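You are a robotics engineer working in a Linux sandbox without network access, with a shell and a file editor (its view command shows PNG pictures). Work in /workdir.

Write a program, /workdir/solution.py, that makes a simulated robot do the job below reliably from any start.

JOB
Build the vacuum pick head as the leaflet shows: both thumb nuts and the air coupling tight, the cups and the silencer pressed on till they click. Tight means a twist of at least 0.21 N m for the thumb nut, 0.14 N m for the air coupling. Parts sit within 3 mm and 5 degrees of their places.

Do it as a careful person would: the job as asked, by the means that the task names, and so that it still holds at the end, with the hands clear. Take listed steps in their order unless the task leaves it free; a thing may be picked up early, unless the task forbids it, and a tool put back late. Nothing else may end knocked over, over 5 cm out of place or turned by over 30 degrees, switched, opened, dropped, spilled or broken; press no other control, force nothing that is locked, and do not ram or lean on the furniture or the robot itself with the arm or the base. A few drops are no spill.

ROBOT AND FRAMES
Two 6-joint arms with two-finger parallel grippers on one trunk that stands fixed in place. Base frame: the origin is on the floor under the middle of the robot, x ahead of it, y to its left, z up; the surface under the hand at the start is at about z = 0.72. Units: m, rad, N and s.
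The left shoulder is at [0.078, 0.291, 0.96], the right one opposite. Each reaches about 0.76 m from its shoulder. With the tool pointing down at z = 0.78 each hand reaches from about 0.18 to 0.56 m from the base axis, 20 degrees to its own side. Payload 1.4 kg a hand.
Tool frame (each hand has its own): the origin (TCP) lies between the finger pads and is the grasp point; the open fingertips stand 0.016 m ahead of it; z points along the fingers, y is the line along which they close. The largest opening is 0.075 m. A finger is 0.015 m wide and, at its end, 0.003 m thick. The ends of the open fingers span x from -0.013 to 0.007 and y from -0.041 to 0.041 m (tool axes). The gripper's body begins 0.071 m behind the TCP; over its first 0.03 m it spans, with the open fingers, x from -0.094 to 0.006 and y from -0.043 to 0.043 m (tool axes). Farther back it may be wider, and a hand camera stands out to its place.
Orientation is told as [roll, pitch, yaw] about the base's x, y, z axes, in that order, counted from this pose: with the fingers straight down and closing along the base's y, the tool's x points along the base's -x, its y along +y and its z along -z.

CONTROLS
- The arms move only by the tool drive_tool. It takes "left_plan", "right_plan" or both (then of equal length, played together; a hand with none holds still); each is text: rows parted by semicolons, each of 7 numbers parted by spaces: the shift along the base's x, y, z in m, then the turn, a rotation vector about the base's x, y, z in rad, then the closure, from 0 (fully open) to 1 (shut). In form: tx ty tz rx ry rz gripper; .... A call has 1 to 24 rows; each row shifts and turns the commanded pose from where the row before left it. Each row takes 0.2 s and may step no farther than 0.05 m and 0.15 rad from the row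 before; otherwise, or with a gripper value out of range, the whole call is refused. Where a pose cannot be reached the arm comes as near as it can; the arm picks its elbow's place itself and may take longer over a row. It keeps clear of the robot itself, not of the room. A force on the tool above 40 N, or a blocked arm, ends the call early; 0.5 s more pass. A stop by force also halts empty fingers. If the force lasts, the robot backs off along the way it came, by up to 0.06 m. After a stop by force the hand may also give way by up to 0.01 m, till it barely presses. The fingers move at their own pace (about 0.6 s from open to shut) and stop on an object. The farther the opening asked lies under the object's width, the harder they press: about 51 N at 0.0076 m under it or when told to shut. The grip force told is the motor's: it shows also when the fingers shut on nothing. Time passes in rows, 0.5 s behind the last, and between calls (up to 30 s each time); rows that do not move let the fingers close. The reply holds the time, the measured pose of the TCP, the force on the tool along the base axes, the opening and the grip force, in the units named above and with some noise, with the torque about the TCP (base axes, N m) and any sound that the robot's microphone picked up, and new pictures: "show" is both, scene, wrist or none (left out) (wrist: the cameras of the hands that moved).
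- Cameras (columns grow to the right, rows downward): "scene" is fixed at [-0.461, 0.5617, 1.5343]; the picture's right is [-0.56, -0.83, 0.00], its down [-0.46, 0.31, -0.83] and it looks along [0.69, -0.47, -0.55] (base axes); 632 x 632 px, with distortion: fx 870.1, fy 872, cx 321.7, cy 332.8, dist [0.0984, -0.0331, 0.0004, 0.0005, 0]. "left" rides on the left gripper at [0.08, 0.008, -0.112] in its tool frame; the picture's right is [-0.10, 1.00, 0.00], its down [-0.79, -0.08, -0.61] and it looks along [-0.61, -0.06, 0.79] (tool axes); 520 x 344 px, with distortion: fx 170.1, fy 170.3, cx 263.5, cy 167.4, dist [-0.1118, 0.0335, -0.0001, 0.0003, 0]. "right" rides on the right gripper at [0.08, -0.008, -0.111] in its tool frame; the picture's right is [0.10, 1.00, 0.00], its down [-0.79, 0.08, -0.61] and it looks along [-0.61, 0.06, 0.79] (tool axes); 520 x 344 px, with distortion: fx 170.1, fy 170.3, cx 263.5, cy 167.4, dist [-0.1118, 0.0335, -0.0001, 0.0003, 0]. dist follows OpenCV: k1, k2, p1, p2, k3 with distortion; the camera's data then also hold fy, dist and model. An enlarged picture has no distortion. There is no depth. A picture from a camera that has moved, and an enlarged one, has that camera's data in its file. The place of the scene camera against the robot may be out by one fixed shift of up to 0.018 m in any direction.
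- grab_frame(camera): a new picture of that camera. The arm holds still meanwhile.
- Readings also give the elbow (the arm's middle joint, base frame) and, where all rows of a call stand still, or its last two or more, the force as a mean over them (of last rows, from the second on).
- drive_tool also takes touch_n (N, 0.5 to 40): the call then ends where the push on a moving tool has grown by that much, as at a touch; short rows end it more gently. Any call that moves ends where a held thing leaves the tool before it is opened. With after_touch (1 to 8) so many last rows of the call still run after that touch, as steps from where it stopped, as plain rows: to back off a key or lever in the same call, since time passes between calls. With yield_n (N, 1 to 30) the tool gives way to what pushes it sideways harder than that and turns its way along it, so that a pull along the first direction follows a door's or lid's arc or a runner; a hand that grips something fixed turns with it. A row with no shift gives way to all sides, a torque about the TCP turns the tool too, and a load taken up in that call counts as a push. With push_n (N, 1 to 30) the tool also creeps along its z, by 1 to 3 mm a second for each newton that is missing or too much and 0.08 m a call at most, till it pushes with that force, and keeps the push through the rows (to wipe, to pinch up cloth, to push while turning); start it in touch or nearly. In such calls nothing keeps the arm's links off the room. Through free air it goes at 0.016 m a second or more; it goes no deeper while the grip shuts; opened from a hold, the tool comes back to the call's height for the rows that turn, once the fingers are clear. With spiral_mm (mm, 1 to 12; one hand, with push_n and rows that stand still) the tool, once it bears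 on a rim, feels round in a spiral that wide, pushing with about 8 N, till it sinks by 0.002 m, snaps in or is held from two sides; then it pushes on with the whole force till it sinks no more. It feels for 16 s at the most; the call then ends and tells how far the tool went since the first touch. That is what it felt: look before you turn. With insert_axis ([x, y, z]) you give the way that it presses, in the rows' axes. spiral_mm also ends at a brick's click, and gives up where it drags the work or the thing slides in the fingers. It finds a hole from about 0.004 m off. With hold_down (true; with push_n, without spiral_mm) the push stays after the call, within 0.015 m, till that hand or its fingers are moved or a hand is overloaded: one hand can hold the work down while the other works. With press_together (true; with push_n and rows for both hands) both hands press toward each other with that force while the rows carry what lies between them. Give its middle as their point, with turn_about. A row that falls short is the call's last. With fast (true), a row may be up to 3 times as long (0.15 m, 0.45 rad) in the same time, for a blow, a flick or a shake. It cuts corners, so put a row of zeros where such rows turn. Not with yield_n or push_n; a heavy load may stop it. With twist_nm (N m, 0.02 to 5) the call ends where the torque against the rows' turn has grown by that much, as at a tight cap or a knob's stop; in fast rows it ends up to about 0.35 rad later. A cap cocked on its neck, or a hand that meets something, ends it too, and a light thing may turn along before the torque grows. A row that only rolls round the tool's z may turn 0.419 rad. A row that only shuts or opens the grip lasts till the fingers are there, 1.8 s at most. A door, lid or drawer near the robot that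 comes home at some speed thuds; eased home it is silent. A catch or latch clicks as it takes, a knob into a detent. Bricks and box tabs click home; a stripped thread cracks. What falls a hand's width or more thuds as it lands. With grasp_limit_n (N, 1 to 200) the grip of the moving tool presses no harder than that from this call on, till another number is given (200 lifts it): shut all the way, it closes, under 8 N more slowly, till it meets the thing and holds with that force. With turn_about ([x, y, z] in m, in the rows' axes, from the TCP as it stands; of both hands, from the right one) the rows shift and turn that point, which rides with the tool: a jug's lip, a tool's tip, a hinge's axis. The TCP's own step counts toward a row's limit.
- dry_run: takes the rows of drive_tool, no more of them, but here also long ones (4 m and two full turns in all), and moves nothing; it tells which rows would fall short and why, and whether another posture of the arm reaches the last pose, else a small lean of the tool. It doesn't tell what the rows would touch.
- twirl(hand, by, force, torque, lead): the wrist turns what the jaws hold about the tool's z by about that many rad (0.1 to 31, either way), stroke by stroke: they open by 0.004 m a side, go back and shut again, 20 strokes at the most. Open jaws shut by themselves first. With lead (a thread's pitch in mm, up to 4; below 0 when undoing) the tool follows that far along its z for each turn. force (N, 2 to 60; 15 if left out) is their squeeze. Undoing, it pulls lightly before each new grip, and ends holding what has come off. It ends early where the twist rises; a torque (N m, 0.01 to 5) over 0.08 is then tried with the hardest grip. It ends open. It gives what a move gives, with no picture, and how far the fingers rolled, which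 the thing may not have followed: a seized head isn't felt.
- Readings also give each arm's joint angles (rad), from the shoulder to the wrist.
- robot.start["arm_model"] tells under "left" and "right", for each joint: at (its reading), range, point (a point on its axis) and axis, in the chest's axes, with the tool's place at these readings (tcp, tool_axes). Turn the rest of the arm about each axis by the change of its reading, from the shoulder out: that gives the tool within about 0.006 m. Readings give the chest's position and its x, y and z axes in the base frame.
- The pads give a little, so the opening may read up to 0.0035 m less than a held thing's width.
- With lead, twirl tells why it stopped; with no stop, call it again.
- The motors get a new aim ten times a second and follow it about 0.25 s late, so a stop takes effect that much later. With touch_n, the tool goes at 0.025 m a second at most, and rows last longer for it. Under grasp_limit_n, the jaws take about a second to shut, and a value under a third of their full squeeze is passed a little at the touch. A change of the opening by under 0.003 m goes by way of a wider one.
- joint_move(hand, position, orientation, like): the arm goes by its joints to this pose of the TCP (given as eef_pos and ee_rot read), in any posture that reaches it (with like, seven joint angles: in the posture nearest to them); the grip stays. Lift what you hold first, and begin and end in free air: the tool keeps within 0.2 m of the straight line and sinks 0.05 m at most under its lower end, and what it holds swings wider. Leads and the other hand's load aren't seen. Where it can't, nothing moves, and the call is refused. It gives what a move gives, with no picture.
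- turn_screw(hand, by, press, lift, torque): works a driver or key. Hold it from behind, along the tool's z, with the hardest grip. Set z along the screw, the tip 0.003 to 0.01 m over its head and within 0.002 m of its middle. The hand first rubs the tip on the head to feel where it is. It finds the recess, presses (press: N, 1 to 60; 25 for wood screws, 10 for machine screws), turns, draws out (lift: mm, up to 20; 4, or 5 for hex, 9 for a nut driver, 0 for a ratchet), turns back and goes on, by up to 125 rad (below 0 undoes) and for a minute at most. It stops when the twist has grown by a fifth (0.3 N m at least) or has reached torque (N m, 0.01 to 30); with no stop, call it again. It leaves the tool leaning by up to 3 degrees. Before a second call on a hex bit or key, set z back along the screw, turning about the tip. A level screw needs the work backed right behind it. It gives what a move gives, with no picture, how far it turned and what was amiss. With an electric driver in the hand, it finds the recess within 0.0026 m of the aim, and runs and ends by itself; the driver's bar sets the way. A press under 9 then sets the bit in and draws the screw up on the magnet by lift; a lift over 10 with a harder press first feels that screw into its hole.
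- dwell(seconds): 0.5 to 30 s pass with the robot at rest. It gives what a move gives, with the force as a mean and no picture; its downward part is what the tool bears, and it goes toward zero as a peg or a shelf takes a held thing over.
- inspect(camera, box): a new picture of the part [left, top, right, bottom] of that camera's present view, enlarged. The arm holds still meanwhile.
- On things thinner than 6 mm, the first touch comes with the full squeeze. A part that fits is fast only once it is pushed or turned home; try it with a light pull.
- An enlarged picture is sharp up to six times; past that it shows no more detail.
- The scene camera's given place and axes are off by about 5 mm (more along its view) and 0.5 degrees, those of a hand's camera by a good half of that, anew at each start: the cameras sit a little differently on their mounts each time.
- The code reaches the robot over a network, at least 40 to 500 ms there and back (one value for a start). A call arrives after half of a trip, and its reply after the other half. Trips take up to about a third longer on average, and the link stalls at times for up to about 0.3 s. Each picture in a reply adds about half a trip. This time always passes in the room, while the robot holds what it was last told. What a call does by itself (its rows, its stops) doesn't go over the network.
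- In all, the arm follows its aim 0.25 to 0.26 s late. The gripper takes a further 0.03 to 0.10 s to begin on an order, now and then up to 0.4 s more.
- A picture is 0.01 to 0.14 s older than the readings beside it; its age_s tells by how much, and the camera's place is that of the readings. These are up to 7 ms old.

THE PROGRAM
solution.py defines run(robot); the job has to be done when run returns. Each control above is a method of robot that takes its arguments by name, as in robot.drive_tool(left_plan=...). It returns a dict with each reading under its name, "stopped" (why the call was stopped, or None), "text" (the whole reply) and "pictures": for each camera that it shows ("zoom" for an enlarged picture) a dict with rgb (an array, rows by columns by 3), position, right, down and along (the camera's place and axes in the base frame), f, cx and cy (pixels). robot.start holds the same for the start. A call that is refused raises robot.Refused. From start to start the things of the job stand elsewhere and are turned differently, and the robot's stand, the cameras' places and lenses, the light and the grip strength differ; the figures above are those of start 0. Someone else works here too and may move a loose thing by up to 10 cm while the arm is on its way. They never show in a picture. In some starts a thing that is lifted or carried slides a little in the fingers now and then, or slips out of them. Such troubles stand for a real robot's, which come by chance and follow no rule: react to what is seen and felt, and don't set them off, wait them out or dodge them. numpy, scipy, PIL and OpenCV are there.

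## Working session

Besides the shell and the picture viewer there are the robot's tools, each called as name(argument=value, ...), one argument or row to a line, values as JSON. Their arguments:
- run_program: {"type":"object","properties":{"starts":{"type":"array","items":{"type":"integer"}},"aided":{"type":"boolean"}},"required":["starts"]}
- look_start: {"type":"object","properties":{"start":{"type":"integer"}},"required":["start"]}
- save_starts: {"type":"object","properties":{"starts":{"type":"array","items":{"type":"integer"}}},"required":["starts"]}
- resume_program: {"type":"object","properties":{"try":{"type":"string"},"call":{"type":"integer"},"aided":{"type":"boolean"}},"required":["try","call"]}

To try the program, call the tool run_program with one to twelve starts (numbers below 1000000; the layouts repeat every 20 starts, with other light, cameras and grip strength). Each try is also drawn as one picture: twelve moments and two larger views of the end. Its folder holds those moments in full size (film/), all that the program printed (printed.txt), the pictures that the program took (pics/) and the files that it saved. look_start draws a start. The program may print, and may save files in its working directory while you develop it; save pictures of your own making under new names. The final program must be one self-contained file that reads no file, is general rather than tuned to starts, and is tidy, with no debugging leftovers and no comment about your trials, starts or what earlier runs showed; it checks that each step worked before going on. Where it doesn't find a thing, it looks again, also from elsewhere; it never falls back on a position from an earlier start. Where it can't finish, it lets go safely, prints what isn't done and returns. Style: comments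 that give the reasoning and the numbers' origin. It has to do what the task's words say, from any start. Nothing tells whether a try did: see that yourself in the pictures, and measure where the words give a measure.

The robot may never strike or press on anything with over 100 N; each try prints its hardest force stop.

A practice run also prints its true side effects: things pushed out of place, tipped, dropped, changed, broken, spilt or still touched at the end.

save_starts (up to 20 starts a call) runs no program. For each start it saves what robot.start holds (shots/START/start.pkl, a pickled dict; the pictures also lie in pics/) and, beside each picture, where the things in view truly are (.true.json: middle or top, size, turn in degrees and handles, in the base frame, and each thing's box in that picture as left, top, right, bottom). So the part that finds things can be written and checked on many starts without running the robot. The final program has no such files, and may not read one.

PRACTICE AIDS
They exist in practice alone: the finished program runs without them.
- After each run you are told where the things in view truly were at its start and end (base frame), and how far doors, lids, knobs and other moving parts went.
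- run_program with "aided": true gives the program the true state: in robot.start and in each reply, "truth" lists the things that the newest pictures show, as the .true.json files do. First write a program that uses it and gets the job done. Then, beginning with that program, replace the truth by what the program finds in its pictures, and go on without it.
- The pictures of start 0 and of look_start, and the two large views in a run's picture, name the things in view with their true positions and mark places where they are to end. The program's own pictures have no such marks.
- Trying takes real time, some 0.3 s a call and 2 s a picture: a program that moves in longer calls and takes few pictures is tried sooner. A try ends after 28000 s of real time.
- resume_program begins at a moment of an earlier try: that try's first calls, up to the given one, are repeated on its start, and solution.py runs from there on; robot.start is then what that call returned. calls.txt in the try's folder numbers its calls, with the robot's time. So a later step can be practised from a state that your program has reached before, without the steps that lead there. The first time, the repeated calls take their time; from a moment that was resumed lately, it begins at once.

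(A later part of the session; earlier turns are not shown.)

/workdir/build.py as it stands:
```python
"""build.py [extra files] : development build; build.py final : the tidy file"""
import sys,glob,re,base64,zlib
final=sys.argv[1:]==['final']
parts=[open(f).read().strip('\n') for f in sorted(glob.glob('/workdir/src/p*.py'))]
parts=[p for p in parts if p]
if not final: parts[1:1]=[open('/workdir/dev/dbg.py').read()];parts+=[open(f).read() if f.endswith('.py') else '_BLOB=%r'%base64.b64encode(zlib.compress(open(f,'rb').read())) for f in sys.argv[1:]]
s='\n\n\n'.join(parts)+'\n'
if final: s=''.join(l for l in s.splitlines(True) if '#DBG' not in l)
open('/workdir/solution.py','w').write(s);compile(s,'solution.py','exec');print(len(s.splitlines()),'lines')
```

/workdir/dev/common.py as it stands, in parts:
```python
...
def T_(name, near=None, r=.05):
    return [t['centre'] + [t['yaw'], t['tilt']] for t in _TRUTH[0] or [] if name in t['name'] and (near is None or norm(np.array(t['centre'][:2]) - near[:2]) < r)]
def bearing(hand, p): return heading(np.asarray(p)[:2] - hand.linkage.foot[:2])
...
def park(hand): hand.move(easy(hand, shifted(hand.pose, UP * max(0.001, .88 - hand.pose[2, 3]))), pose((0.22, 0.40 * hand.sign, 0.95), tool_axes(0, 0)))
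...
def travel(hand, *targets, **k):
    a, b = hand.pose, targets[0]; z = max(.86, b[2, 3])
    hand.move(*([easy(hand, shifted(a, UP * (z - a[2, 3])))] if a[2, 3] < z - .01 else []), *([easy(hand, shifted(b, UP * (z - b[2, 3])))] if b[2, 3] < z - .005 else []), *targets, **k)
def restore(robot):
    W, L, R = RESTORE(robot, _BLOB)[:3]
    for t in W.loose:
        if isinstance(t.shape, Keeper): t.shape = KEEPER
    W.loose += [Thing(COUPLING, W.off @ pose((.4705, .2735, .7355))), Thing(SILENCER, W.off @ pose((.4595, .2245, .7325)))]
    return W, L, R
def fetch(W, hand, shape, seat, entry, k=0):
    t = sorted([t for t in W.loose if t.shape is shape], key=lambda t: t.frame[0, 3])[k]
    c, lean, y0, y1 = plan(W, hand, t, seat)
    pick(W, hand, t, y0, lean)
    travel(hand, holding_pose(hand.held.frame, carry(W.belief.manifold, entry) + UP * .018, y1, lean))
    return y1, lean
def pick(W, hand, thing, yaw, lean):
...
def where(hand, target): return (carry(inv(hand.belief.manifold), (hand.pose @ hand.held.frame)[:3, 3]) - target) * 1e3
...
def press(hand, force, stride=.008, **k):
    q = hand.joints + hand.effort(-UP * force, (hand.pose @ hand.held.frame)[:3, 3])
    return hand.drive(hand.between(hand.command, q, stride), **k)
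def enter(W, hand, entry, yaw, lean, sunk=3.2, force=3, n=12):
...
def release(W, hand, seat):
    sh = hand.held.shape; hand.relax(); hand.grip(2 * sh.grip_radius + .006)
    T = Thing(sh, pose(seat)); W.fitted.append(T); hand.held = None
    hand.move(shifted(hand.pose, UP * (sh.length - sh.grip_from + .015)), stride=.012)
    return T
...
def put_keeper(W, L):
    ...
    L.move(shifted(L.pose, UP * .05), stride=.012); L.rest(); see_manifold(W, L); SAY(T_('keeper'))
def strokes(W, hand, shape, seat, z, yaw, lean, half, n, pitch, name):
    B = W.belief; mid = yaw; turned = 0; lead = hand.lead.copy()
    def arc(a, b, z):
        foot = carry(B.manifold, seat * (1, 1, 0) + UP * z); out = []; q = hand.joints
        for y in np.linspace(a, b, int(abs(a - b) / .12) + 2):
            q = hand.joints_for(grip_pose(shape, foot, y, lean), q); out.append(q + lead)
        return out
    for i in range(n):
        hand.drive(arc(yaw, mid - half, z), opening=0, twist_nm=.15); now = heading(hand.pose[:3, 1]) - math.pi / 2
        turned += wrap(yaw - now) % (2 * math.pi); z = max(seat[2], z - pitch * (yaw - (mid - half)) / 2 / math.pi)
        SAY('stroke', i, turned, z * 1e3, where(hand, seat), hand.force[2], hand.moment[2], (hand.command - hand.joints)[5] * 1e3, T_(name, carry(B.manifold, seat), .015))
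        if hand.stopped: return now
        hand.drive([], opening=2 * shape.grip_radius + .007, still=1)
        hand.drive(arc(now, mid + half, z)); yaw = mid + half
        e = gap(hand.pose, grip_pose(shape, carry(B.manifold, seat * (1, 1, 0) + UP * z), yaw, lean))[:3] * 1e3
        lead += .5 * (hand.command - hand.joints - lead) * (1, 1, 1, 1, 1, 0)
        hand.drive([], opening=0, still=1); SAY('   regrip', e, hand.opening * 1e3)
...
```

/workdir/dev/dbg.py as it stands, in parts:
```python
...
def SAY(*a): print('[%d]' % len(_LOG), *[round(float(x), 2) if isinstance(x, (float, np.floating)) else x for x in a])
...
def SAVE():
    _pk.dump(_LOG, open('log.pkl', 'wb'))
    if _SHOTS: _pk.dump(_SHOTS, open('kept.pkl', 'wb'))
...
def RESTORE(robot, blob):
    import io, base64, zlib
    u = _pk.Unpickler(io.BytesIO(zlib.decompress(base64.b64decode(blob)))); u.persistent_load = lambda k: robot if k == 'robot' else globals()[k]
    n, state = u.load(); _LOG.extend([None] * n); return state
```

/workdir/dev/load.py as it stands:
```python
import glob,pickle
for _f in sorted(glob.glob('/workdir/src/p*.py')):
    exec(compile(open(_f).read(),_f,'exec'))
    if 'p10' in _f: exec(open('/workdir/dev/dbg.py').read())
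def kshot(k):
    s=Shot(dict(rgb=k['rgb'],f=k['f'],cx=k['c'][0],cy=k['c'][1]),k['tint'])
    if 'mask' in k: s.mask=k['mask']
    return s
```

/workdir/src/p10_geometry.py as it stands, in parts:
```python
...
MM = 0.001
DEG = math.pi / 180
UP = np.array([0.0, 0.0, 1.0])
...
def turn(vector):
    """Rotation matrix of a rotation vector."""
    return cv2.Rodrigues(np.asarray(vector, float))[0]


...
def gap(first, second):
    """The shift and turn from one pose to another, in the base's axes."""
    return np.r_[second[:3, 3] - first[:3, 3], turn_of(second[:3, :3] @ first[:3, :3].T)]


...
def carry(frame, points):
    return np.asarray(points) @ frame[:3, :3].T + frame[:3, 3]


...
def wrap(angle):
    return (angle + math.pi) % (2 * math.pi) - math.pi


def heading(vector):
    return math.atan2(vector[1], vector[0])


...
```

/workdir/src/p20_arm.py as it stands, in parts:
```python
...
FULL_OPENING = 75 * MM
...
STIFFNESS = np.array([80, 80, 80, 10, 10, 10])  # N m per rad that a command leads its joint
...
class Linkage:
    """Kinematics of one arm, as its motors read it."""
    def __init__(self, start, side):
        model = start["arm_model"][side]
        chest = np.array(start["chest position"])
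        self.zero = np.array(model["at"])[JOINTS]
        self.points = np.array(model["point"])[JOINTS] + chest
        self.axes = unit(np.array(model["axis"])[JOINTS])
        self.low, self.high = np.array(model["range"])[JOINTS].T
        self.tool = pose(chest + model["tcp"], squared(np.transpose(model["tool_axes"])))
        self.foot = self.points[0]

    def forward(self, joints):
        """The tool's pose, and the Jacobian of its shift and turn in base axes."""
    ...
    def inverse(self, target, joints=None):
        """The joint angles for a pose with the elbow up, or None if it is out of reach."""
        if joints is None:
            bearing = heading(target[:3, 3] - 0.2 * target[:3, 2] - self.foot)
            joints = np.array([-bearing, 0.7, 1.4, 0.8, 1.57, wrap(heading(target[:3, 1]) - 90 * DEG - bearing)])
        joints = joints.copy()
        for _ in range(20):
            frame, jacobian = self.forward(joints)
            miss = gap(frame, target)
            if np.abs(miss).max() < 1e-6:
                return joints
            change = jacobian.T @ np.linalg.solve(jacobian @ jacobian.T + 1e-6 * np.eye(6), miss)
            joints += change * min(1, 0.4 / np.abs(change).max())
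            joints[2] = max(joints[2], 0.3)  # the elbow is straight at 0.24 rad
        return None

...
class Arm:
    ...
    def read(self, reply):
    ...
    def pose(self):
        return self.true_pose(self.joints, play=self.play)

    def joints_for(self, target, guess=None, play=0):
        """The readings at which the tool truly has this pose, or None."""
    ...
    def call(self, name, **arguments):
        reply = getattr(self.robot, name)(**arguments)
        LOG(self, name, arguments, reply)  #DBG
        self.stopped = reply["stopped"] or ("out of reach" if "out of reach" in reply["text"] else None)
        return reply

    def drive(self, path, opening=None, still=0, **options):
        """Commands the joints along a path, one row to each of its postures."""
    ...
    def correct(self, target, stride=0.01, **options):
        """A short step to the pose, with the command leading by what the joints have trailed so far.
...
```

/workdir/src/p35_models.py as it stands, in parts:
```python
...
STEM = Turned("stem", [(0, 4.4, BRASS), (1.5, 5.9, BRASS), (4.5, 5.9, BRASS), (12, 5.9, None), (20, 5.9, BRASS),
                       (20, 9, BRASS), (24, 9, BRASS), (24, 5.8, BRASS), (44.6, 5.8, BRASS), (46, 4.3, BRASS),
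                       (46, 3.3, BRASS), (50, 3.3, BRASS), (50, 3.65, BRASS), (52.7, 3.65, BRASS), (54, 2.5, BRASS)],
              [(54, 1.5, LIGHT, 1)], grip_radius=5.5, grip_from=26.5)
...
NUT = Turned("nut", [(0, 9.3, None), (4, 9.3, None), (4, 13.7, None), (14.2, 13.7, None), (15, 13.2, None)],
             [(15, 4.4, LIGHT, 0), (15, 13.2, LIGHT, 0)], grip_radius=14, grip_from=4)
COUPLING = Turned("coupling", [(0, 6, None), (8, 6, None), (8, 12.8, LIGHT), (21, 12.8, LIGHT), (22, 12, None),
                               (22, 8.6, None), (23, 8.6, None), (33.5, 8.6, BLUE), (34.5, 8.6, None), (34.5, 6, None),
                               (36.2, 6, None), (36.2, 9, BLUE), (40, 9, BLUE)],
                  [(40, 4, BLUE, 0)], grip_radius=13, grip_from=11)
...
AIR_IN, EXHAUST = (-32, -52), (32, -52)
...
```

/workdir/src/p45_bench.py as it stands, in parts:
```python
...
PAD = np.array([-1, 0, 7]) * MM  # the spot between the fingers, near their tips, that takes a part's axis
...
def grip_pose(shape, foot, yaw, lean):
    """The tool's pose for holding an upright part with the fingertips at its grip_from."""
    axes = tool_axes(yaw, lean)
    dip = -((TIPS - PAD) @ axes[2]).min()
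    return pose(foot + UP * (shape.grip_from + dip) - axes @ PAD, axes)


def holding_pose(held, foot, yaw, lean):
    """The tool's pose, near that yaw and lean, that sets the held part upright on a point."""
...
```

```bash
cd /workdir; grep -v "part_\|held_\|gripped\|both" runs/022_start0/printed.txt | cut -c1-260
```

```text
[194] plan left keeper 0.84 [  8.   -94.41 -91.38]
[209] [-0.66 -0.34 41.   -0.15  0.25 -0.07]
[210] [ 0.16  0.01 40.23  0.06 -0.16 -0.04]
[211] 0.04 [ 0.66  0.37 39.83  0.17 -0.28  0.03] [ 5.1 -5.   5.3]
[212] 0.03 [ 1.38  0.97 39.61  0.71 -0.76 -0.02] [ 8.9 -7.3  6.1]
[213] 0.03 [ 1.12  1.81 38.19  0.6  -0.76  0.05] [ 2.5 -2.4  7.2]
[214] 0.02 [ 1.44  2.24 36.9   0.7  -0.87  0.07] [ 2.6 -2.2  8.8]
[215] 0.01 [ 1.79  2.69 35.69  0.8  -0.9   0.1 ] [ 0.2  0.  10.4]
[216] 0.0 [ 1.64  2.26 34.13  0.92 -1.02  0.14] [ 0.2  0.2 13.3]
[217] -0.0 [ 1.55  2.29 33.74  0.91 -1.02  0.12] [ 0.5 -0.1 15.6]
[218] [ 0.18  2.17 35.62  0.6  -0.88  0.26] [ 2.9 -0.8  5. ]
[223] man 403/0.69 [ 0.95  0.05  0.56  0.56  1.84 -2.97]
[223] [[0.502, -0.009, 0.724, -92.0, 180]]
[224] plan right nut 0.14 [ 0.    8.18 23.42]
[242] enter 1 (-0.4 -0.1 -0.3) (-0.8 -0.3 -2.6) 0.1
[242] [[0.442, -0.14, 0.782, -74.0, 1], [0.527, -0.289, 0.739, -90.0, 0]]
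   [243] right stopped=stopped in row 4 (right hand): the torque grew by the amount asked; the commanded pose is now the measured one stopped in row 4 (right hand): the torque grew by the amount asked; the commanded pose is now the measured one
[243] stroke 0 0.25 20.3 [-1.2  -1.78  8.5 ] 0.3 -0.03 0.0 [[0.442, -0.14, 0.781, -89.0, 0]]
[244] [-0. -0.  0. -0. -0. -0.] [-0.01  0.01 -0.02]
[245] tighten [-0.84  1.06 -1.8   1.81 -0.17 -5.83] 195.53 [-0.05 -0.03 -0.08] [-2.13 -0.28 -0.38]
[246] tighten [-0.08 -0.25  2.94 -0.31 -0.28 -6.07] 187.76 [-0.11  0.04 -0.04] [-0.47  0.67 -0.27]
[247] tighten [-1.13 -1.22  3.55 -1.65  0.15 -8.12] 181.81 [-0.15  0.04 -0.03] [ 2.63  1.95 -0.21]
[248] tighten [-1.83 -0.8   2.77 -0.82  0.26 -4.8 ] 170.5 [-0.22  0.06 -0.06] [-0.11  0.7  -0.36]
[249] tighten [ -1.83  -0.8    2.77  -0.81   0.26 -12.8 ] 170.49 [-0.17  0.06 -0.05] [-0.18  0.34 -0.27]
[250] tighten [-1.65 -1.93  4.74 -1.66  2.55 -4.6 ] 154.29 [-0.19 -0.01 -0.03] [2.49 2.37 0.25]
[251] tighten [-2.47 -3.66  7.61 -4.53  2.91 -6.42] 148.12 [-0.2   0.   -0.03] [ 0.27  1.16 -0.24]
[252] tighten [-3.1  -4.7   8.71 -6.59  1.26 -8.06] 141.75 [-0.09 -0.12 -0.02] [-4.47 -0.75 -0.17]
[252] [[0.442, -0.14, 0.781, -86.0, 0], [0.527, -0.289, 0.739, -90.0, 0]] [[0.42, -0.013, 0.749, -92.0, 0]]
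```

```bash
cd /workdir && paste runs/021_start0/calls.txt runs/022_start0/calls.txt | awk 'NR%16==0 || (NR>190 && NR<198)' | head -50; python3 - <<'E'
exec(open('/workdir/dev/load.py').read())
s=pickle.load(open('shots/0/start.pkl','rb'))
for side in('left','right'):
    K=Linkage(s,side);print(K.axes,K.low,K.high,K.zero)
E
```

```text
16 19.0 s drive_tool	16 18.5 s drive_tool
32 41.8 s drive_tool	32 41.0 s drive_tool
48 66.0 s drive_tool	48 64.8 s drive_tool
64 84.9 s drive_tool	64 83.2 s drive_tool
80 108.0 s dwell	80 106.1 s dwell
96 130.6 s dwell	96 128.1 s dwell
112 148.8 s drive_tool	112 146.1 s drive_tool
128 168.7 s drive_tool	128 165.8 s drive_tool
144 188.2 s drive_tool	144 185.1 s drive_tool
160 209.8 s dwell	160 206.8 s dwell
176 228.7 s drive_tool	176 225.5 s drive_tool
191 246.3 s drive_tool	191 242.8 s drive_tool
192 247.2 s drive_tool	192 243.6 s drive_tool
193 248.6 s drive_tool	193 244.9 s drive_tool
194 250.1 s drive_tool	194 246.7 s drive_tool
195 253.8 s drive_tool	195 250.5 s drive_tool
196 254.9 s dwell	196 251.7 s dwell
197 255.1 s inspect	197 251.9 s inspect
208 267.5 s inspect	208 264.4 s inspect
	224 287.9 s drive_tool
	240 308.1 s drive_tool
[[ 0.    0.   -1.  ]
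 [ 0.47  0.88  0.  ]
 [ 0.47  0.88  0.  ]
 [ 0.47  0.88  0.  ]
 [ 0.88 -0.47  0.  ]
 [ 0.    0.01  1.  ]] [-2.58 -1.54  0.03 -1.54  0.03 -2.06] [3.02 2.06 3.05 1.54 3.11 2.06] [0.49 0.19 1.48 1.47 1.56 0.49]
[[ 0.    0.    1.  ]
 [ 0.54  0.84  0.  ]
 [ 0.54  0.84  0.  ]
 [ 0.54  0.84  0.  ]
 [-0.84  0.54 -0.  ]
 [-0.   -0.01 -1.  ]] [-2.58 -1.54  0.03 -1.54  0.03 -2.06] [3.02 2.06 3.05 1.54 3.11 2.06] [-0.58  0.08  1.71  1.35  1.58 -0.57]
```

```bash
cd /workdir && python3 - <<'E'
s=open('src/p20_arm.py').read()
s=s.replace('''            joints = np.array([-bearing, 0.7, 1.4, 0.8, 1.57, wrap(heading(target[:3, 1]) - 90 * DEG - bearing)])
''','''            roll = wrap(heading(target[:3, 1]) - 90 * DEG - bearing)
            joints = np.array([-self.mirror * bearing, 0.7, 1.4, 0.8, 1.57, self.mirror * roll])
''').replace('''        self.foot = self.points[0]
''','''        self.foot = self.points[0]
        self.mirror = -np.sign(self.axes[0, 2])  # the right arm counts its swivels the other way
''')
open('src/p20_arm.py','w').write(s)
s=open('dev/common.py').read()
a=s.index('def strokes(')
s=s[:a]+'''def strokes(W, hand, shape, seat, z, yaw, lean, half, n, pitch, name, grip=8):
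    B = W.belief; mid = yaw; turned = 0; lead = hand.lead.copy(); hits = 0
    def arc(a, b, z):
        foot = carry(B.manifold, seat * (1, 1, 0) + UP * z); out = []; q = hand.joints
        for y in np.linspace(a, b, int(abs(a - b) / .12) + 2):
            q = hand.joints_for(grip_pose(shape, foot, y, lean), q); out.append(q + lead)
        return out
    for i in range(n):
        hand.drive(arc(yaw, mid - half, z), opening=0, grasp_limit_n=grip); now = heading(hand.pose[:3, 1]) - math.pi / 2
        turned += wrap(yaw - now) % (2 * math.pi); z = max(seat[2], z - pitch * (yaw - (mid - half)) / 2 / math.pi)
        l6 = -(hand.command - hand.joints)[5] * 1e3 * hand.linkage.mirror
        SAY('stroke', i, turned, z * 1e3, where(hand, seat), hand.force[2], hand.moment[2], l6, T_(name, carry(B.manifold, seat), .015))
        hits += l6 > 14
        if hand.stopped or hits > 1: return now
        hand.drive([], opening=2 * shape.grip_radius + .007, still=1)
        hand.drive(arc(now, mid + half, z)); yaw = mid + half
        e = gap(hand.pose, grip_pose(shape, carry(B.manifold, seat * (1, 1, 0) + UP * z), yaw, lean))[:3] * 1e3
        lead += .5 * (hand.command - hand.joints - lead) * (1, 1, 1, 1, 1, 0)
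        hand.drive([], opening=0, still=1); SAY('   regrip', e, hand.opening * 1e3)
def tighten(hand, shape, name, n=8):
    hand.drive([], opening=0, still=2, grasp_limit_n=200)
    for i in range(n):
        q = hand.command.copy(); q[5] -= hand.linkage.mirror * .012
        hand.drive([q], still=2); SAY('tighten', (hand.command - hand.joints) * 1e3, hand.joints[5] * 1e3, hand.moment, T_(name, hand.pose[:3, 3], .02), T_('manifold'))
'''
s=s.replace('''    W, L, R = RESTORE(robot, _BLOB)[:3]
''','''    W, L, R = RESTORE(robot, _BLOB)[:3]
    L.linkage.mirror, R.linkage.mirror = 1, -1
''')
open('dev/common.py','w').write(s)
E
cat > dev/e17.py <<'E'
def run(robot):
    try:
        W, L, R = restore(robot); B = W.belief
        for x in (80, -80):
            seat = np.array([x, 0, -20]) * MM; entry = seat * (1, 1, 0)
            y1, lean = fetch(W, L, STEM, seat, entry)
            at = enter(W, L, entry, y1, lean); L.correct(at(-.024), stride=.005); press(L, 4); release(W, L, seat)
        put_keeper(W, L); park(L)
        seat = np.array([126, 0, 12]) * MM; entry = np.array([126, 0, 24]) * MM
        y1, lean = fetch(W, R, NUT, seat, entry)
        at = enter(W, R, entry, y1, lean, sunk=2.5, n=8); SAY(T_('nut'))
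        R.lead *= .5
        now = strokes(W, R, NUT, seat, .0205, y1, lean, 1.3, 22, .00125, 'nut')
        tighten(R, NUT, 'nut', 10); SAY(T_('nut'), T_('manifold'))
    finally: SAVE()
E
python3 build.py dev/common.py runs/014_start0/check_setup.pkl dev/e17.py
```

```text
1144 lines
```

resume_program(
  try="014_start0",
  call=47,
  aided=true,
)

```text
start 0: the program ran to its end; ended at 260 s after 123 calls; force stops 0; side effects: keeper nut is still touched; picture: runs/023_start0/film.png
truly, at the start (base frame, m): vacuum manifold middle [0.42, -0.013, 0.749], turned -92.0 degrees; brass stem middle [0.325, 0.308, 0.759], turned -103.0 degrees; brass stem middle [0.314, 0.259, 0.759], turned -103.0 degrees; brass stem middle [0.392, 0.293, 0.759], turned 161.0 degrees; brass stem middle [0.362, 0.248, 0.759], turned -103.0 degrees; brass stem middle [0.433, 0.273, 0.759], turned 150.0 degrees; brass stem middle [0.411, 0.236, 0.759], turned -103.0 degrees; keeper plate middle [0.294, -0.051, 0.74], turned -95.0 degrees; suction cup middle [0.377, -0.239, 0.744], turned -90.0 degrees; suction cup middle [0.377, -0.289, 0.744], turned -90.0 degrees; suction cup middle [0.427, -0.239, 0.744], turned -90.0 degrees; suction cup middle [0.427, -0.289, 0.744], turned -90.0 degrees; suction cup middle [0.477, -0.239, 0.744], turned -90.0 degrees; suction cup middle [0.47, -0.28, 0.744], turned -123.0 degrees; thumb nut middle [0.527, -0.239, 0.739], turned -90.0 degrees; thumb nut middle [0.527, -0.289, 0.739], turned -90.0 degrees
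truly, at the end (base frame, m): vacuum manifold middle [0.42, -0.013, 0.749], turned -92.0 degrees; brass stem middle [0.443, -0.094, 0.761], turned -141.0 degrees; brass stem middle [0.392, 0.293, 0.759], turned 161.0 degrees; brass stem middle [0.362, 0.248, 0.759], turned -103.0 degrees; brass stem middle [0.433, 0.273, 0.759], turned 150.0 degrees; brass stem middle [0.411, 0.236, 0.759], turned -103.0 degrees; keeper plate middle [0.445, -0.014, 0.762], turned -92.0 degrees; suction cup middle [0.377, -0.239, 0.744], turned -90.0 degrees; suction cup middle [0.377, -0.289, 0.744], turned -90.0 degrees; suction cup middle [0.427, -0.239, 0.744], turned -90.0 degrees; suction cup middle [0.427, -0.289, 0.744], turned -90.0 degrees; suction cup middle [0.477, -0.239, 0.744], turned -90.0 degrees; suction cup middle [0.47, -0.28, 0.744], turned -123.0 degrees; thumb nut middle [0.441, -0.14, 0.779], turned -25.0 degrees; thumb nut middle [0.527, -0.289, 0.739], turned -90.0 degrees; air coupling middle [0.471, 0.274, 0.757], turned -103.0 degrees
1.17 -0.15 -0.03]
[135] held_nut 79/0.92 [ 0.22 -0.49 -0.34 -1.06 -0.37 -0.  ]
[138] both 136/0.92 73/0.89 [ 0.99 -0.6  -1.21] [ 0.04 -0.   -0.04 -0.16 -0.01]
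[142] enter 1 (0.0 -0.2 1.7) (-0.0 -0.5 -3.0) 0.9
[142] [[0.442, -0.14, 0.781, -75.0, 0], [0.527, -0.289, 0.739, -90.0, 0]]
[143] stroke 0 1.29 20.24 [-2.38 -1.13  8.59] 0.3 0.08 13.25 [[0.442, -0.14, 0.781, -149.0, 0]]
[146]    regrip [0.42 2.3  3.07] 27.3
[147] stroke 1 3.87 19.72 [-4.23 -3.35  3.99] -0.9 0.12 14.04 [[0.442, -0.14, 0.78, 64.0, 0]]
[150]    regrip [1.33 1.22 1.97] 27.6
[151] stroke 2 6.45 19.21 [-3.78 -3.98  5.03] 1.1 0.05 10.97 [[0.441, -0.14, 0.78, -84.0, 0]]
[154]    regrip [-0.61  1.29  0.3 ] 27.3
[155] stroke 3 9.03 18.69 [-4.01 -3.47  5.23] -0.4 0.04 12.2 [[0.441, -0.14, 0.779, 129.0, 0]]
[158]    regrip [0.   0.86 0.28] 27.5
[159] stroke 4 11.61 18.17 [-3.33 -2.63  5.3 ] -0.9 0.03 16.0 [[0.441, -0.14, 0.779, -18.0, 0]]
[161] tighten [-2.99 -8.3   0.99 -3.3  -2.03 11.59] 1180.07 [ 0.04 -0.02  0.03] [[0.441, -0.14, 0.779, -19.0, 0]] [[0.42, -0.013, 0.749, -92.0, 0]]
[162] tighten [-1.55 -3.88 -7.5   4.02 -0.63 13.19] 1190.47 [-0.16  0.27  0.02] [[0.441, -0.14, 0.779, -20.0, 0]] [[0.42, -0.013, 0.749, -92.0, 0]]
[163] tighten [-1.88 -6.25 -3.19 -1.96 -2.17 17.69] 1197.97 [ 0.03 -0.18  0.03] [[0.441, -0.14, 0.779, -20.0, 0]] [[0.42, -0.013, 0.749, -92.0, 0]]
[164] tighten [-1.69 -5.09 -5.29 -1.54 -2.26 17.87] 1209.8 [ 0.16 -0.23  0.02] [[0.441, -0.14, 0.779, -21.0, 0]] [[0.42, -0.013, 0.749, -92.0, 0]]
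[165] tighten [-1.66 -5.55 -4.47 -2.04 -2.28 26.89] 1212.77 [ 0.02 -0.12  0.03] [[0.441, -0.14, 0.779, -21.0, 0]] [[0.42, -0.013, 0.749, -92.0, 0]]
[166] tighten [-1.22 -4.07 -7.16 -1.61 -2.39 21.32] 1230.34 [ 0.18 -0.32  0.06] [[0.441, -0.14, 0.779, -22.0, 0]] [[0.42, -0.013, 0.749, -92.0, 0]]
[167] tighten [-1.   -3.32 -8.52 -1.3  -2.43 26.53] 1237.13 [ 0.1  -0.3   0.04] [[0.441, -0.14, 0.779, -22.0, 0]] [[0.42, -0.013, 0.749, -92.0, 0]]
[168] tighten [-1.41 -4.35 -7.1  -4.   -3.13 29.03] 1246.64 [ 0.22 -0.4   0.05] [[0.441, -0.14, 0.779, -23.0, 0]] [[0.42, -0.013, 0.749, -92.0, 0]]
[169] tighten [ 0.09 -4.25 -7.61 -4.68 -1.26 30.51] 1257.15 [ 0.2  -0.51  0.02] [[0.441, -0.14, 0.779, -24.0, 0]] [[0.42, -0.013, 0.749, -92.0, 0]]
[170] tighten [-0.19 -4.84 -6.12 -9.21 -2.17 25.09] 1274.57 [ 0.23 -0.47  0.04] [[0.441, -0.14, 0.779, -25.0, 0]] [[0.42, -0.013, 0.749, -92.0, 0]]
[170] [[0.441, -0.14, 0.779, -25.0, 0], [0.527, -0.289, 0.739, -90.0, 0]] [[0.42, -0.013, 0.749, -92.0, 0]]
```

```bash
cd /workdir; grep -v "part_\|held_\|gripped\|both\|plan" runs/023_start0/printed.txt | cut -c1-260 | tail -n +14
```

```text
[142] enter 1 (0.0 -0.2 1.7) (-0.0 -0.5 -3.0) 0.9
[142] [[0.442, -0.14, 0.781, -75.0, 0], [0.527, -0.289, 0.739, -90.0, 0]]
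[143] stroke 0 1.29 20.24 [-2.38 -1.13  8.59] 0.3 0.08 13.25 [[0.442, -0.14, 0.781, -149.0, 0]]
[146]    regrip [0.42 2.3  3.07] 27.3
[147] stroke 1 3.87 19.72 [-4.23 -3.35  3.99] -0.9 0.12 14.04 [[0.442, -0.14, 0.78, 64.0, 0]]
[150]    regrip [1.33 1.22 1.97] 27.6
[151] stroke 2 6.45 19.21 [-3.78 -3.98  5.03] 1.1 0.05 10.97 [[0.441, -0.14, 0.78, -84.0, 0]]
[154]    regrip [-0.61  1.29  0.3 ] 27.3
[155] stroke 3 9.03 18.69 [-4.01 -3.47  5.23] -0.4 0.04 12.2 [[0.441, -0.14, 0.779, 129.0, 0]]
[158]    regrip [0.   0.86 0.28] 27.5
[159] stroke 4 11.61 18.17 [-3.33 -2.63  5.3 ] -0.9 0.03 16.0 [[0.441, -0.14, 0.779, -18.0, 0]]
[161] tighten [-2.99 -8.3   0.99 -3.3  -2.03 11.59] 1180.07 [ 0.04 -0.02  0.03] [[0.441, -0.14, 0.779, -19.0, 0]] [[0.42, -0.013, 0.749, -92.0, 0]]
[162] tighten [-1.55 -3.88 -7.5   4.02 -0.63 13.19] 1190.47 [-0.16  0.27  0.02] [[0.441, -0.14, 0.779, -20.0, 0]] [[0.42, -0.013, 0.749, -92.0, 0]]
[163] tighten [-1.88 -6.25 -3.19 -1.96 -2.17 17.69] 1197.97 [ 0.03 -0.18  0.03] [[0.441, -0.14, 0.779, -20.0, 0]] [[0.42, -0.013, 0.749, -92.0, 0]]
[164] tighten [-1.69 -5.09 -5.29 -1.54 -2.26 17.87] 1209.8 [ 0.16 -0.23  0.02] [[0.441, -0.14, 0.779, -21.0, 0]] [[0.42, -0.013, 0.749, -92.0, 0]]
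[165] tighten [-1.66 -5.55 -4.47 -2.04 -2.28 26.89] 1212.77 [ 0.02 -0.12  0.03] [[0.441, -0.14, 0.779, -21.0, 0]] [[0.42, -0.013, 0.749, -92.0, 0]]
[166] tighten [-1.22 -4.07 -7.16 -1.61 -2.39 21.32] 1230.34 [ 0.18 -0.32  0.06] [[0.441, -0.14, 0.779, -22.0, 0]] [[0.42, -0.013, 0.749, -92.0, 0]]
[167] tighten [-1.   -3.32 -8.52 -1.3  -2.43 26.53] 1237.13 [ 0.1  -0.3   0.04] [[0.441, -0.14, 0.779, -22.0, 0]] [[0.42, -0.013, 0.749, -92.0, 0]]
[168] tighten [-1.41 -4.35 -7.1  -4.   -3.13 29.03] 1246.64 [ 0.22 -0.4   0.05] [[0.441, -0.14, 0.779, -23.0, 0]] [[0.42, -0.013, 0.749, -92.0, 0]]
[169] tighten [ 0.09 -4.25 -7.61 -4.68 -1.26 30.51] 1257.15 [ 0.2  -0.51  0.02] [[0.441, -0.14, 0.779, -24.0, 0]] [[0.42, -0.013, 0.749, -92.0, 0]]
[170] tighten [-0.19 -4.84 -6.12 -9.21 -2.17 25.09] 1274.57 [ 0.23 -0.47  0.04] [[0.441, -0.14, 0.779, -25.0, 0]] [[0.42, -0.013, 0.749, -92.0, 0]]
[170] [[0.441, -0.14, 0.779, -25.0, 0], [0.527, -0.289, 0.739, -90.0, 0]] [[0.42, -0.013, 0.749, -92.0, 0]]
```

```bash
cd /workdir && cat > dev/tau.py <<'E'
import sys;exec(open('/workdir/dev/load.py').read())
L=pickle.load(open(sys.argv[1]+'/log.pkl','rb'));a,b=int(sys.argv[2]),int(sys.argv[3]);st=int(sys.argv[1].split('start')[1].strip('/'))%20
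K={s:Linkage(pickle.load(open(f'/workdir/shots/{st}/start.pkl','rb')),s) for s in('left','right')}
np.set_printoptions(formatter={'float':lambda x:'%6.2f'%x})
for i in range(a-1,b):
    l=L[i]
    if l is None or l['name']=='inspect':continue
    s=l['side'];nx=next((m for m in L[i+1:] if m['side']==s),None)
    if nx is None:break
    r=l['reply'];F,J=K[s].forward(nx['q']);f=r.get(s+'_mean force',r[s+'_force'])
    print('%3d'%(i+1),s[0],'%2d'%(str(l['args']).count(';')+1),'kp*lead',(nx['cmd']-nx['q'])*STIFFNESS,'tau',-J.T@np.r_[r[s+'_force'],r[s+'_moment']],'q5',r[s+'_joint angles'][6],'%.3f'%nx['q'][5], r[s+'_gripper_force'])
E
python3 dev/tau.py runs/023_start0 136 170
```

```text
136 r  8 kp*lead [  0.09   0.08   0.73  -0.10   0.01   0.05] tau [ -0.27   0.15  -0.63  -0.78   0.06   0.04] q5 -0.033 -0.033 51.0
137 r  1 kp*lead [  0.17   0.14   0.67  -0.10   0.01   0.04] tau [  0.16   0.09   0.07   0.02  -0.07  -0.04] q5 -0.033 -0.032 51.5
139 r  2 kp*lead [  0.35   0.14   0.20  -0.04   0.06   0.06] tau [ -0.00   0.13   0.40   0.30  -0.03   0.03] q5 -0.031 -0.033 50.8
140 r  1 kp*lead [  0.24   0.30   0.36  -0.05   0.03   0.05] tau [  0.16   0.50   0.48   0.15  -0.06   0.04] q5 -0.031 -0.030 50.8
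141 r  1 kp*lead [  0.28   0.38  -0.08  -0.00   0.05   0.06] tau [  0.34   0.08  -0.89  -0.92  -0.07   0.03] q5 -0.03 -0.030 50.9
142 r  2 kp*lead [  0.30   0.37   0.30  -0.08   0.08   0.06] tau [  0.17   0.13  -0.20  -0.33  -0.01   0.02] q5 -0.03 -0.029 51.0
143 r 12 kp*lead [  0.22  -0.08   0.69  -0.06   0.04   0.13] tau [ -0.20   0.71   1.25   0.82   0.12  -0.06] q5 1.166 1.165 11.5
144 r  1 kp*lead [  0.12  -0.25   0.31  -0.05   0.03   0.12] tau [ -0.13   0.67   0.89   0.46   0.07  -0.05] q5 1.168 1.167 0.2
145 r 23 kp*lead [  0.33  -0.76   0.58  -0.07   0.01  -0.03] tau [ -0.22   0.47   1.84   1.37  -0.01   0.20] q5 -1.223 -1.223 0.0
146 r  1 kp*lead [  0.18  -0.58   0.22   0.01  -0.02   0.01] tau [ -0.24   0.16  -0.00  -0.07   0.07   0.01] q5 -1.227 -1.227 10.6
147 r 23 kp*lead [ -0.28  -0.88  -0.04   0.07   0.04   0.14] tau [ -0.26  -0.20   0.10   0.22   0.10   0.08] q5 1.166 1.166 10.4
148 r  1 kp*lead [ -0.23  -0.81   0.04   0.03   0.01   0.13] tau [  0.11  -0.51  -0.13   0.17  -0.08  -0.01] q5 1.166 1.167 0.0
149 r 23 kp*lead [  0.06  -0.97   0.72  -0.13  -0.02  -0.00] tau [  0.32  -0.11  -0.28  -0.21  -0.07  -0.06] q5 -1.225 -1.225 0.0
150 r  1 kp*lead [  0.13  -0.72   0.41  -0.02  -0.02   0.05] tau [ -0.07   0.81   1.02   0.56  -0.11   0.12] q5 -1.23 -1.230 6.3
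151 r 23 kp*lead [ -0.37  -0.65  -0.27   0.02  -0.01   0.11] tau [ -0.58  -0.41  -1.66  -1.25   0.23   0.25] q5 1.169 1.169 6.2
152 r  1 kp*lead [ -0.22  -0.59  -0.17   0.03  -0.00   0.07] tau [ -0.12  -0.31   0.25   0.41   0.03  -0.04] q5 1.173 1.173 0.0
153 r 23 kp*lead [  0.22  -0.51   0.17  -0.03  -0.00   0.05] tau [ -0.14   0.28   1.99   1.61   0.02   0.24] q5 -1.23 -1.231 0.0
154 r  1 kp*lead [  0.28  -0.67   0.29  -0.06  -0.00   0.08] tau [  0.19  -0.13  -0.15  -0.07  -0.10  -0.02] q5 -1.232 -1.233 10.0
155 r 23 kp*lead [ -0.39  -0.82   0.25  -0.03  -0.03   0.12] tau [ -0.11  -0.20  -0.30  -0.10   0.08   0.07] q5 1.169 1.167 10.9
156 r  1 kp*lead [ -0.08  -0.55   0.02   0.00   0.01   0.10] tau [  0.10   0.94   2.87   2.09   0.07  -0.35] q5 1.169 1.169 0.1
157 r 23 kp*lead [  0.11  -0.85   0.71  -0.12  -0.01   0.05] tau [ -0.28   0.57   1.47   1.02   0.03   0.17] q5 -1.229 -1.231 0.1
158 r  1 kp*lead [  0.16  -0.43  -0.06  -0.01  -0.01   0.07] tau [  0.39   0.01  -0.16  -0.12  -0.15  -0.06] q5 -1.232 -1.232 10.2
159 r 23 kp*lead [ -0.21  -0.69   0.17  -0.01  -0.01   0.16] tau [  0.24   0.10   0.80   0.67  -0.09  -0.08] q5 1.164 1.164 8.8
160 r  2 kp*lead [ -0.24  -0.77   0.20  -0.03  -0.02   0.11] tau [ -0.14   0.07   0.11   0.05  -0.01   0.00] q5 1.169 1.169 50.6
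161 r  3 kp*lead [ -0.24  -0.66   0.08  -0.03  -0.02   0.12] tau [ -0.09   0.36   0.66   0.44   0.08  -0.04] q5 1.18 1.180 50.6
162 r  3 kp*lead [ -0.12  -0.31  -0.60   0.04  -0.01   0.13] tau [  0.18   0.06   0.61   0.34  -0.12  -0.07] q5 1.19 1.190 50.5
163 r  3 kp*lead [ -0.15  -0.50  -0.25  -0.02  -0.02   0.18] tau [ -0.09  -0.04  -0.10   0.04  -0.02   0.05] q5 1.197 1.198 49.8
164 r  3 kp*lead [ -0.14  -0.41  -0.42  -0.02  -0.02   0.18] tau [ -0.33  -0.27  -0.50  -0.16   0.16   0.07] q5 1.21 1.210 49.8
165 r  3 kp*lead [ -0.13  -0.44  -0.36  -0.02  -0.02   0.27] tau [ -0.08   0.32   0.41   0.29   0.02  -0.01] q5 1.213 1.213 49.8
166 r  3 kp*lead [ -0.10  -0.33  -0.57  -0.02  -0.02   0.21] tau [ -0.11   0.39   0.30   0.29   0.09   0.05] q5 1.23 1.230 50.9
167 r  3 kp*lead [ -0.08  -0.27  -0.68  -0.01  -0.02   0.27] tau [  0.10   0.25   0.37   0.40  -0.06   0.02] q5 1.236 1.237 50.1
168 r  3 kp*lead [ -0.11  -0.35  -0.57  -0.04  -0.03   0.29] tau [ -0.45   0.31   0.03   0.13   0.23   0.07] q5 1.246 1.247 49.8
169 r  3 kp*lead [  0.01  -0.34  -0.61  -0.05  -0.01   0.31] tau [ -0.23   0.27   0.27   0.44   0.09   0.01] q5 1.258 1.257 50.0
```

```bash
cd /workdir && cat >> dev/common.py <<'E'
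def rows(hand, path, closures, **k):
    frames = [hand.linkage.forward(q)[0] for q in [hand.command] + path]
    plan = ';'.join(' '.join('%.6f' % v for v in (*gap(a, b), c)) for a, b, c in zip(frames, frames[1:], closures))
    r = hand.call('drive_tool', **{hand.side + '_plan': plan}, **k); hand.read(r); hand.command = hand.joints.copy() if hand.stopped else path[-1]; hand.closure = closures[-1]
def fstrokes(W, hand, shape, seat, z, yaw, lean, half, n, pitch, name, grip=8, step=.3):
    B = W.belief; mid = yaw; turned = 0; lead = hand.lead.copy(); hits = 0
    def arc(a, b, z):
        foot = carry(B.manifold, seat * (1, 1, 0) + UP * z); out = []; q = hand.joints
        for y in np.linspace(a, b, int(abs(a - b) / step) + 2)[1:]:
            q = hand.joints_for(grip_pose(shape, foot, y, lean), q); out.append(q + lead)
        return out
    op = 1 - (2 * shape.grip_radius + .012) / FULL_OPENING
    for i in range(n):
        if i:
            P = [hand.command] + arc(mid - half, mid + half, z); P += P[-1:] * 2
            rows(hand, P, [op] * (len(P) - 1) + [1], fast=True, grasp_limit_n=grip); yaw = mid + half
            SAY('   regrip', gap(hand.pose, grip_pose(shape, carry(B.manifold, seat * (1, 1, 0) + UP * z), yaw, lean))[:3] * 1e3, hand.opening * 1e3, T_(name, carry(B.manifold, seat), .015))
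        P = arc(yaw, mid - half, z); P += P[-1:] * 2
        rows(hand, P, [1] * len(P), fast=True, grasp_limit_n=grip); now = heading(hand.pose[:3, 1]) - math.pi / 2
        turned += wrap(yaw - now) % (2 * math.pi); z = max(seat[2], z - pitch * (yaw - (mid - half)) / 2 / math.pi)
        l6 = -(hand.command - hand.joints)[5] * 1e3 * hand.linkage.mirror
        SAY('stroke', i, turned, z * 1e3, where(hand, seat), hand.force[2], hand.moment, l6, T_(name, carry(B.manifold, seat), .015), T_('manifold')[0][3:4])
        hits += hand.moment[2] > .13
        if hand.stopped or hits > 1: return now
E
cat > dev/e18.py <<'E'
def run(robot):
    try:
        W, L, R = restore(robot); B = W.belief
        seat = np.array([*AIR_IN, -8]) * MM; entry = seat * (1, 1, 0)
        t = [t for t in W.loose if t.shape is COUPLING][0]; c, lean, y0, y1 = plan(W, L, t, seat); lean = 14 * DEG; y1 = bearing(L, carry(B.manifold, seat))
        pick(W, L, t, y0, lean); travel(L, holding_pose(L.held.frame, carry(B.manifold, entry) + UP * .018, y1, lean))
        at = enter(W, L, entry, y1, lean, sunk=2.5, n=8); SAY(T_('coupling'))
        L.lead *= .5
        now = fstrokes(W, L, COUPLING, seat, -.003, y1, lean, 1.2, 16, .00125, 'coupling')
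        L.drive([], opening=0, still=2, grasp_limit_n=30)
        for i in range(14):
            F = L.linkage.forward(L.command)[0]; c = carry(L.linkage.forward(L.joints)[0], PAD); up = L.linkage.forward(L.joints)[0][:3, :3] @ L.pose[2, :3]
            S = pose(c) @ pose(axes=turn(-up * .02)) @ pose(-c)
            L.drive([L.linkage.inverse(S @ F, L.command)], still=2); SAY('tighten', (L.command - L.joints) * 1e3, L.joints[5] * 1e3, L.moment, T_('coupling'), T_('manifold'))
    finally: SAVE()
E
python3 build.py dev/common.py runs/014_start0/check_setup.pkl dev/e18.py
```

```text
1168 lines
```

resume_program(
  try="014_start0",
  call=47,
  aided=true,
)

```text
start 0: the program ran to its end; ended at 219 s after 64 calls; force stops 0; side effects: air coupling is still touched; picture: runs/024_start0/film.png
truly, at the start (base frame, m): vacuum manifold middle [0.42, -0.013, 0.749], turned -92.0 degrees; brass stem middle [0.325, 0.308, 0.759], turned -103.0 degrees; brass stem middle [0.314, 0.259, 0.759], turned -103.0 degrees; brass stem middle [0.392, 0.293, 0.759], turned 161.0 degrees; brass stem middle [0.362, 0.248, 0.759], turned -103.0 degrees; brass stem middle [0.433, 0.273, 0.759], turned 150.0 degrees; brass stem middle [0.411, 0.236, 0.759], turned -103.0 degrees; keeper plate middle [0.294, -0.051, 0.74], turned -95.0 degrees; suction cup middle [0.377, -0.239, 0.744], turned -90.0 degrees; suction cup middle [0.377, -0.289, 0.744], turned -90.0 degrees; suction cup middle [0.427, -0.239, 0.744], turned -90.0 degrees; suction cup middle [0.427, -0.289, 0.744], turned -90.0 degrees; suction cup middle [0.477, -0.239, 0.744], turned -90.0 degrees; suction cup middle [0.47, -0.28, 0.744], turned -123.0 degrees; thumb nut middle [0.527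, -0.239, 0.739], turned -90.0 degrees; thumb nut middle [0.527, -0.289, 0.739], turned -90.0 degrees
truly, at the end (base frame, m): vacuum manifold middle [0.42, -0.013, 0.749], turned -92.0 degrees; brass stem middle [0.325, 0.308, 0.759], turned -103.0 degrees; brass stem middle [0.314, 0.259, 0.759], turned -103.0 degrees; brass stem middle [0.392, 0.293, 0.759], turned 161.0 degrees; brass stem middle [0.362, 0.248, 0.759], turned -103.0 degrees; brass stem middle [0.433, 0.273, 0.759], turned 150.0 degrees; brass stem middle [0.411, 0.236, 0.759], turned -103.0 degrees; keeper plate middle [0.294, -0.051, 0.74], turned -95.0 degrees; suction cup middle [0.377, -0.239, 0.744], turned -90.0 degrees; suction cup middle [0.377, -0.289, 0.744], turned -90.0 degrees; suction cup middle [0.427, -0.239, 0.744], turned -90.0 degrees; suction cup middle [0.427, -0.289, 0.744], turned -90.0 degrees; suction cup middle [0.477, -0.239, 0.744], turned -90.0 degrees; suction cup middle [0.47, -0.28, 0.744], turned -123.0 degrees; thumb nut middle [0.527, -0.239, 0.739], turned -90.0 degrees; thumb nut middle [0.527, -0.289, 0.739], turned -90.0 degrees
[85]    regrip [-0.28  0.39 -0.14] 25.2 []
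[86] stroke 10 25.12 -8.0 [ 1.62  0.47 -1.  ] 0.33 [-0.08 -0.08  0.03] 7.4 [] [-92.0]
[87]    regrip [-0.69  0.28 -0.19] 25.0 []
[88] stroke 11 27.5 -8.0 [-0.4   0.54 -1.17] 0.58 [-0.02 -0.08  0.09] 16.14 [] [-92.0]
[89]    regrip [-0.44  0.35  0.01] 25.0 []
[90] stroke 12 29.89 -8.0 [ 0.9   0.09 -1.  ] 0.38 [0.05 0.03 0.09] 14.81 [] [-92.0]
[91]    regrip [-0.4   0.18 -0.21] 25.4 []
[92] stroke 13 32.28 -8.0 [ 0.01  0.19 -0.98] 0.46 [ 0.   -0.06  0.14] 13.34 [] [-92.0]
[93]    regrip [-0.35 -0.05 -0.22] 25.4 []
[94] stroke 14 34.66 -8.0 [-0.29  0.59 -0.77] 0.36 [-0.06 -0.06  0.08] 14.69 [] [-92.0]
[95]    regrip [ 0.6   0.45 -0.59] 25.4 []
[96] stroke 15 37.05 -8.0 [ 0.34 -0.46 -0.89] 0.72 [-0.01 -0.04  0.1 ] 16.85 [] [-92.0]
[98] tighten [ -0.97   3.2   -2.01   3.03  -3.06 -34.75] -1219.05 [-0.01 -0.06  0.22] [] [[0.42, -0.013, 0.749, -92.0, 0]]
[99] tighten [ -0.88   5.38  -6.17   9.74  -2.66 -45.61] -1228.81 [ 0.03 -0.04  0.31] [] [[0.42, -0.013, 0.749, -92.0, 0]]
[100] tighten [ -0.98   4.84  -5.16   8.79  -1.71 -44.75] -1250.32 [ 0.07 -0.03  0.31] [] [[0.42, -0.013, 0.749, -92.0, 0]]
[101] tighten [ -0.94   6.21  -6.81   9.72  -0.15 -40.17] -1275.56 [ 0.08 -0.11  0.33] [] [[0.42, -0.013, 0.749, -92.0, 0]]
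[102] tighten [  0.9    4.46  -4.46   7.94   2.1  -43.01] -1293.39 [ 0.01 -0.06  0.3 ] [] [[0.42, -0.013, 0.749, -92.0, 0]]
[103] tighten [ -0.98   4.53  -3.21   7.1    1.67 -40.29] -1316.8 [0.03 0.01 0.33] [] [[0.42, -0.013, 0.749, -92.0, 0]]
[104] tighten [ -1.23   4.36  -3.79   8.08   1.45 -43.63] -1334.18 [ 0.01 -0.02  0.33] [] [[0.42, -0.013, 0.749, -92.0, 0]]
[105] tighten [  1.51   2.27  -0.31   2.84   3.99 -37.19] -1361.34 [-0.01 -0.05  0.29] [] [[0.42, -0.013, 0.749, -92.0, 0]]
[106] tighten [  1.53   3.09  -1.38   4.12   3.5  -36.64] -1382.61 [0.09 0.01 0.31] [] [[0.42, -0.013, 0.749, -92.0, 0]]
[107] tighten [  0.67   1.93   0.8    2.16   3.47 -39.3 ] -1400.69 [-0.01 -0.02  0.29] [] [[0.42, -0.013, 0.749, -92.0, 0]]
[108] tighten [ -0.14   3.55  -2.21   4.73   2.98 -35.76] -1424.98 [0.05 0.   0.28] [] [[0.42, -0.013, 0.749, -92.0, 0]]
[109] tighten [  0.99   2.37   0.01   1.48   4.02 -33.24] -1448.24 [ 0.   -0.09  0.29] [] [[0.42, -0.013, 0.749, -92.0, 0]]
[110] tighten [  0.44   3.19  -1.07   2.37   3.68 -31.23] -1471.0 [-0.04 -0.1   0.21] [] [[0.42, -0.013, 0.749, -92.0, 0]]
[111] tighten [ -1.37   4.8   -2.73   3.7    3.37 -31.56] -1491.43 [0.03 0.04 0.22] [] [[0.42, -0.013, 0.749, -92.0, 0]]
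```

```bash
cd /workdir; cat runs/024_start0/printed.txt | cut -c1-200 | head -42
```

```text
[47] plan left coupling 0.32 [  0.    -3.06 -39.48]
[50] part_coupling 113/0.83 [ 1.05  1.03 -0.55 -0.02  0.19  0.  ]
[54] gripped [-0.43  0.11 -1.12] 24.2 [-0.03 -0.01 -0.5 ]
[58] held_coupling 106/0.94 [ 0.39 -0.02 -0.08  0.38  0.    0.  ]
[61] both 243/1.00 93/0.85 [0.04 0.54 0.44] [ 0.07 -0.02 -0.16  0.03  0.1 ]
[65] enter 1 (0.4 0.7 1.9) (0.7 1.3 -2.5) 0.8
[65] []
[66] stroke 0 1.19 -3.24 [1.6  0.27 4.11] -0.44 [-0.1  -0.1   0.03] 7.93 [] [-92.0]
[67]    regrip [-0.29  0.11  1.06] 25.3 []
[68] stroke 1 3.59 -3.72 [1.18 0.58 2.73] 0.07 [-0.06 -0.17  0.05] 5.42 [] [-92.0]
[69]    regrip [ 0.08 -0.17 -0.31] 24.9 []
[70] stroke 2 5.98 -4.19 [1.1  0.57 3.23] -0.15 [-0.04 -0.14  0.06] 3.87 [] [-92.0]
[71]    regrip [-0.36  0.11 -0.37] 25.3 []
[72] stroke 3 8.38 -4.67 [1.53 0.26 3.13] 0.31 [-0.08 -0.09 -0.02] 8.49 [] [-92.0]
[73]    regrip [-0.29  0.25  1.13] 24.6 []
[74] stroke 4 10.77 -5.15 [1.37 0.4  1.24] 0.69 [-0.08 -0.04  0.  ] 8.08 [] [-92.0]
[75]    regrip [-0.55 -0.06  0.24] 25.0 []
[76] stroke 5 13.16 -5.63 [1.93 0.49 1.5 ] 1.28 [-0.04 -0.1   0.02] 12.44 [] [-92.0]
[77]    regrip [-0.14 -0.    0.39] 25.2 []
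[78] stroke 6 15.55 -6.1 [0.72 0.78 0.77] -0.19 [-0.02  0.01 -0.02] 9.04 [] [-92.0]
[79]    regrip [0.1  0.15 0.01] 24.9 []
[80] stroke 7 17.94 -6.58 [0.85 0.25 0.44] 0.3 [-0.04 -0.16  0.06] 7.2 [] [-92.0]
[81]    regrip [-0.31  0.4  -0.67] 25.1 []
[82] stroke 8 20.34 -7.06 [1.05 0.68 0.4 ] 0.17 [-0.04 -0.02  0.05] 6.11 [] [-92.0]
[83]    regrip [-0.49  0.27 -0.14] 24.9 []
[84] stroke 9 22.73 -7.54 [ 1.64  0.45 -0.08] 0.33 [-0.08 -0.09  0.04] 8.71 [] [-92.0]
[85]    regrip [-0.28  0.39 -0.14] 25.2 []
[86] stroke 10 25.12 -8.0 [ 1.62  0.47 -1.  ] 0.33 [-0.08 -0.08  0.03] 7.4 [] [-92.0]
[87]    regrip [-0.69  0.28 -0.19] 25.0 []
[88] stroke 11 27.5 -8.0 [-0.4   0.54 -1.17] 0.58 [-0.02 -0.08  0.09] 16.14 [] [-92.0]
[89]    regrip [-0.44  0.35  0.01] 25.0 []
[90] stroke 12 29.89 -8.0 [ 0.9   0.09 -1.  ] 0.38 [0.05 0.03 0.09] 14.81 [] [-92.0]
[91]    regrip [-0.4   0.18 -0.21] 25.4 []
[92] stroke 13 32.28 -8.0 [ 0.01  0.19 -0.98] 0.46 [ 0.   -0.06  0.14] 13.34 [] [-92.0]
[93]    regrip [-0.35 -0.05 -0.22] 25.4 []
[94] stroke 14 34.66 -8.0 [-0.29  0.59 -0.77] 0.36 [-0.06 -0.06  0.08] 14.69 [] [-92.0]
[95]    regrip [ 0.6   0.45 -0.59] 25.4 []
[96] stroke 15 37.05 -8.0 [ 0.34 -0.46 -0.89] 0.72 [-0.01 -0.04  0.1 ] 16.85 [] [-92.0]
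[98] tighten [ -0.97   3.2   -2.01   3.03  -3.06 -34.75] -1219.05 [-0.01 -0.06  0.22] [] [[0.42, -0.013, 0.749, -92.0, 0]]
[99] tighten [ -0.88   5.38  -6.17   9.74  -2.66 -45.61] -1228.81 [ 0.03 -0.04  0.31] [] [[0.42, -0.013, 0.749, -92.0, 0]]
[100] tighten [ -0.98   4.84  -5.16   8.79  -1.71 -44.75] -1250.32 [ 0.07 -0.03  0.31] [] [[0.42, -0.013, 0.749, -92.0, 0]]
[101] tighten [ -0.94   6.21  -6.81   9.72  -0.15 -40.17] -1275.56 [ 0.08 -0.11  0.33] [] [[0.42, -0.013, 0.749, -92.0, 0]]
```

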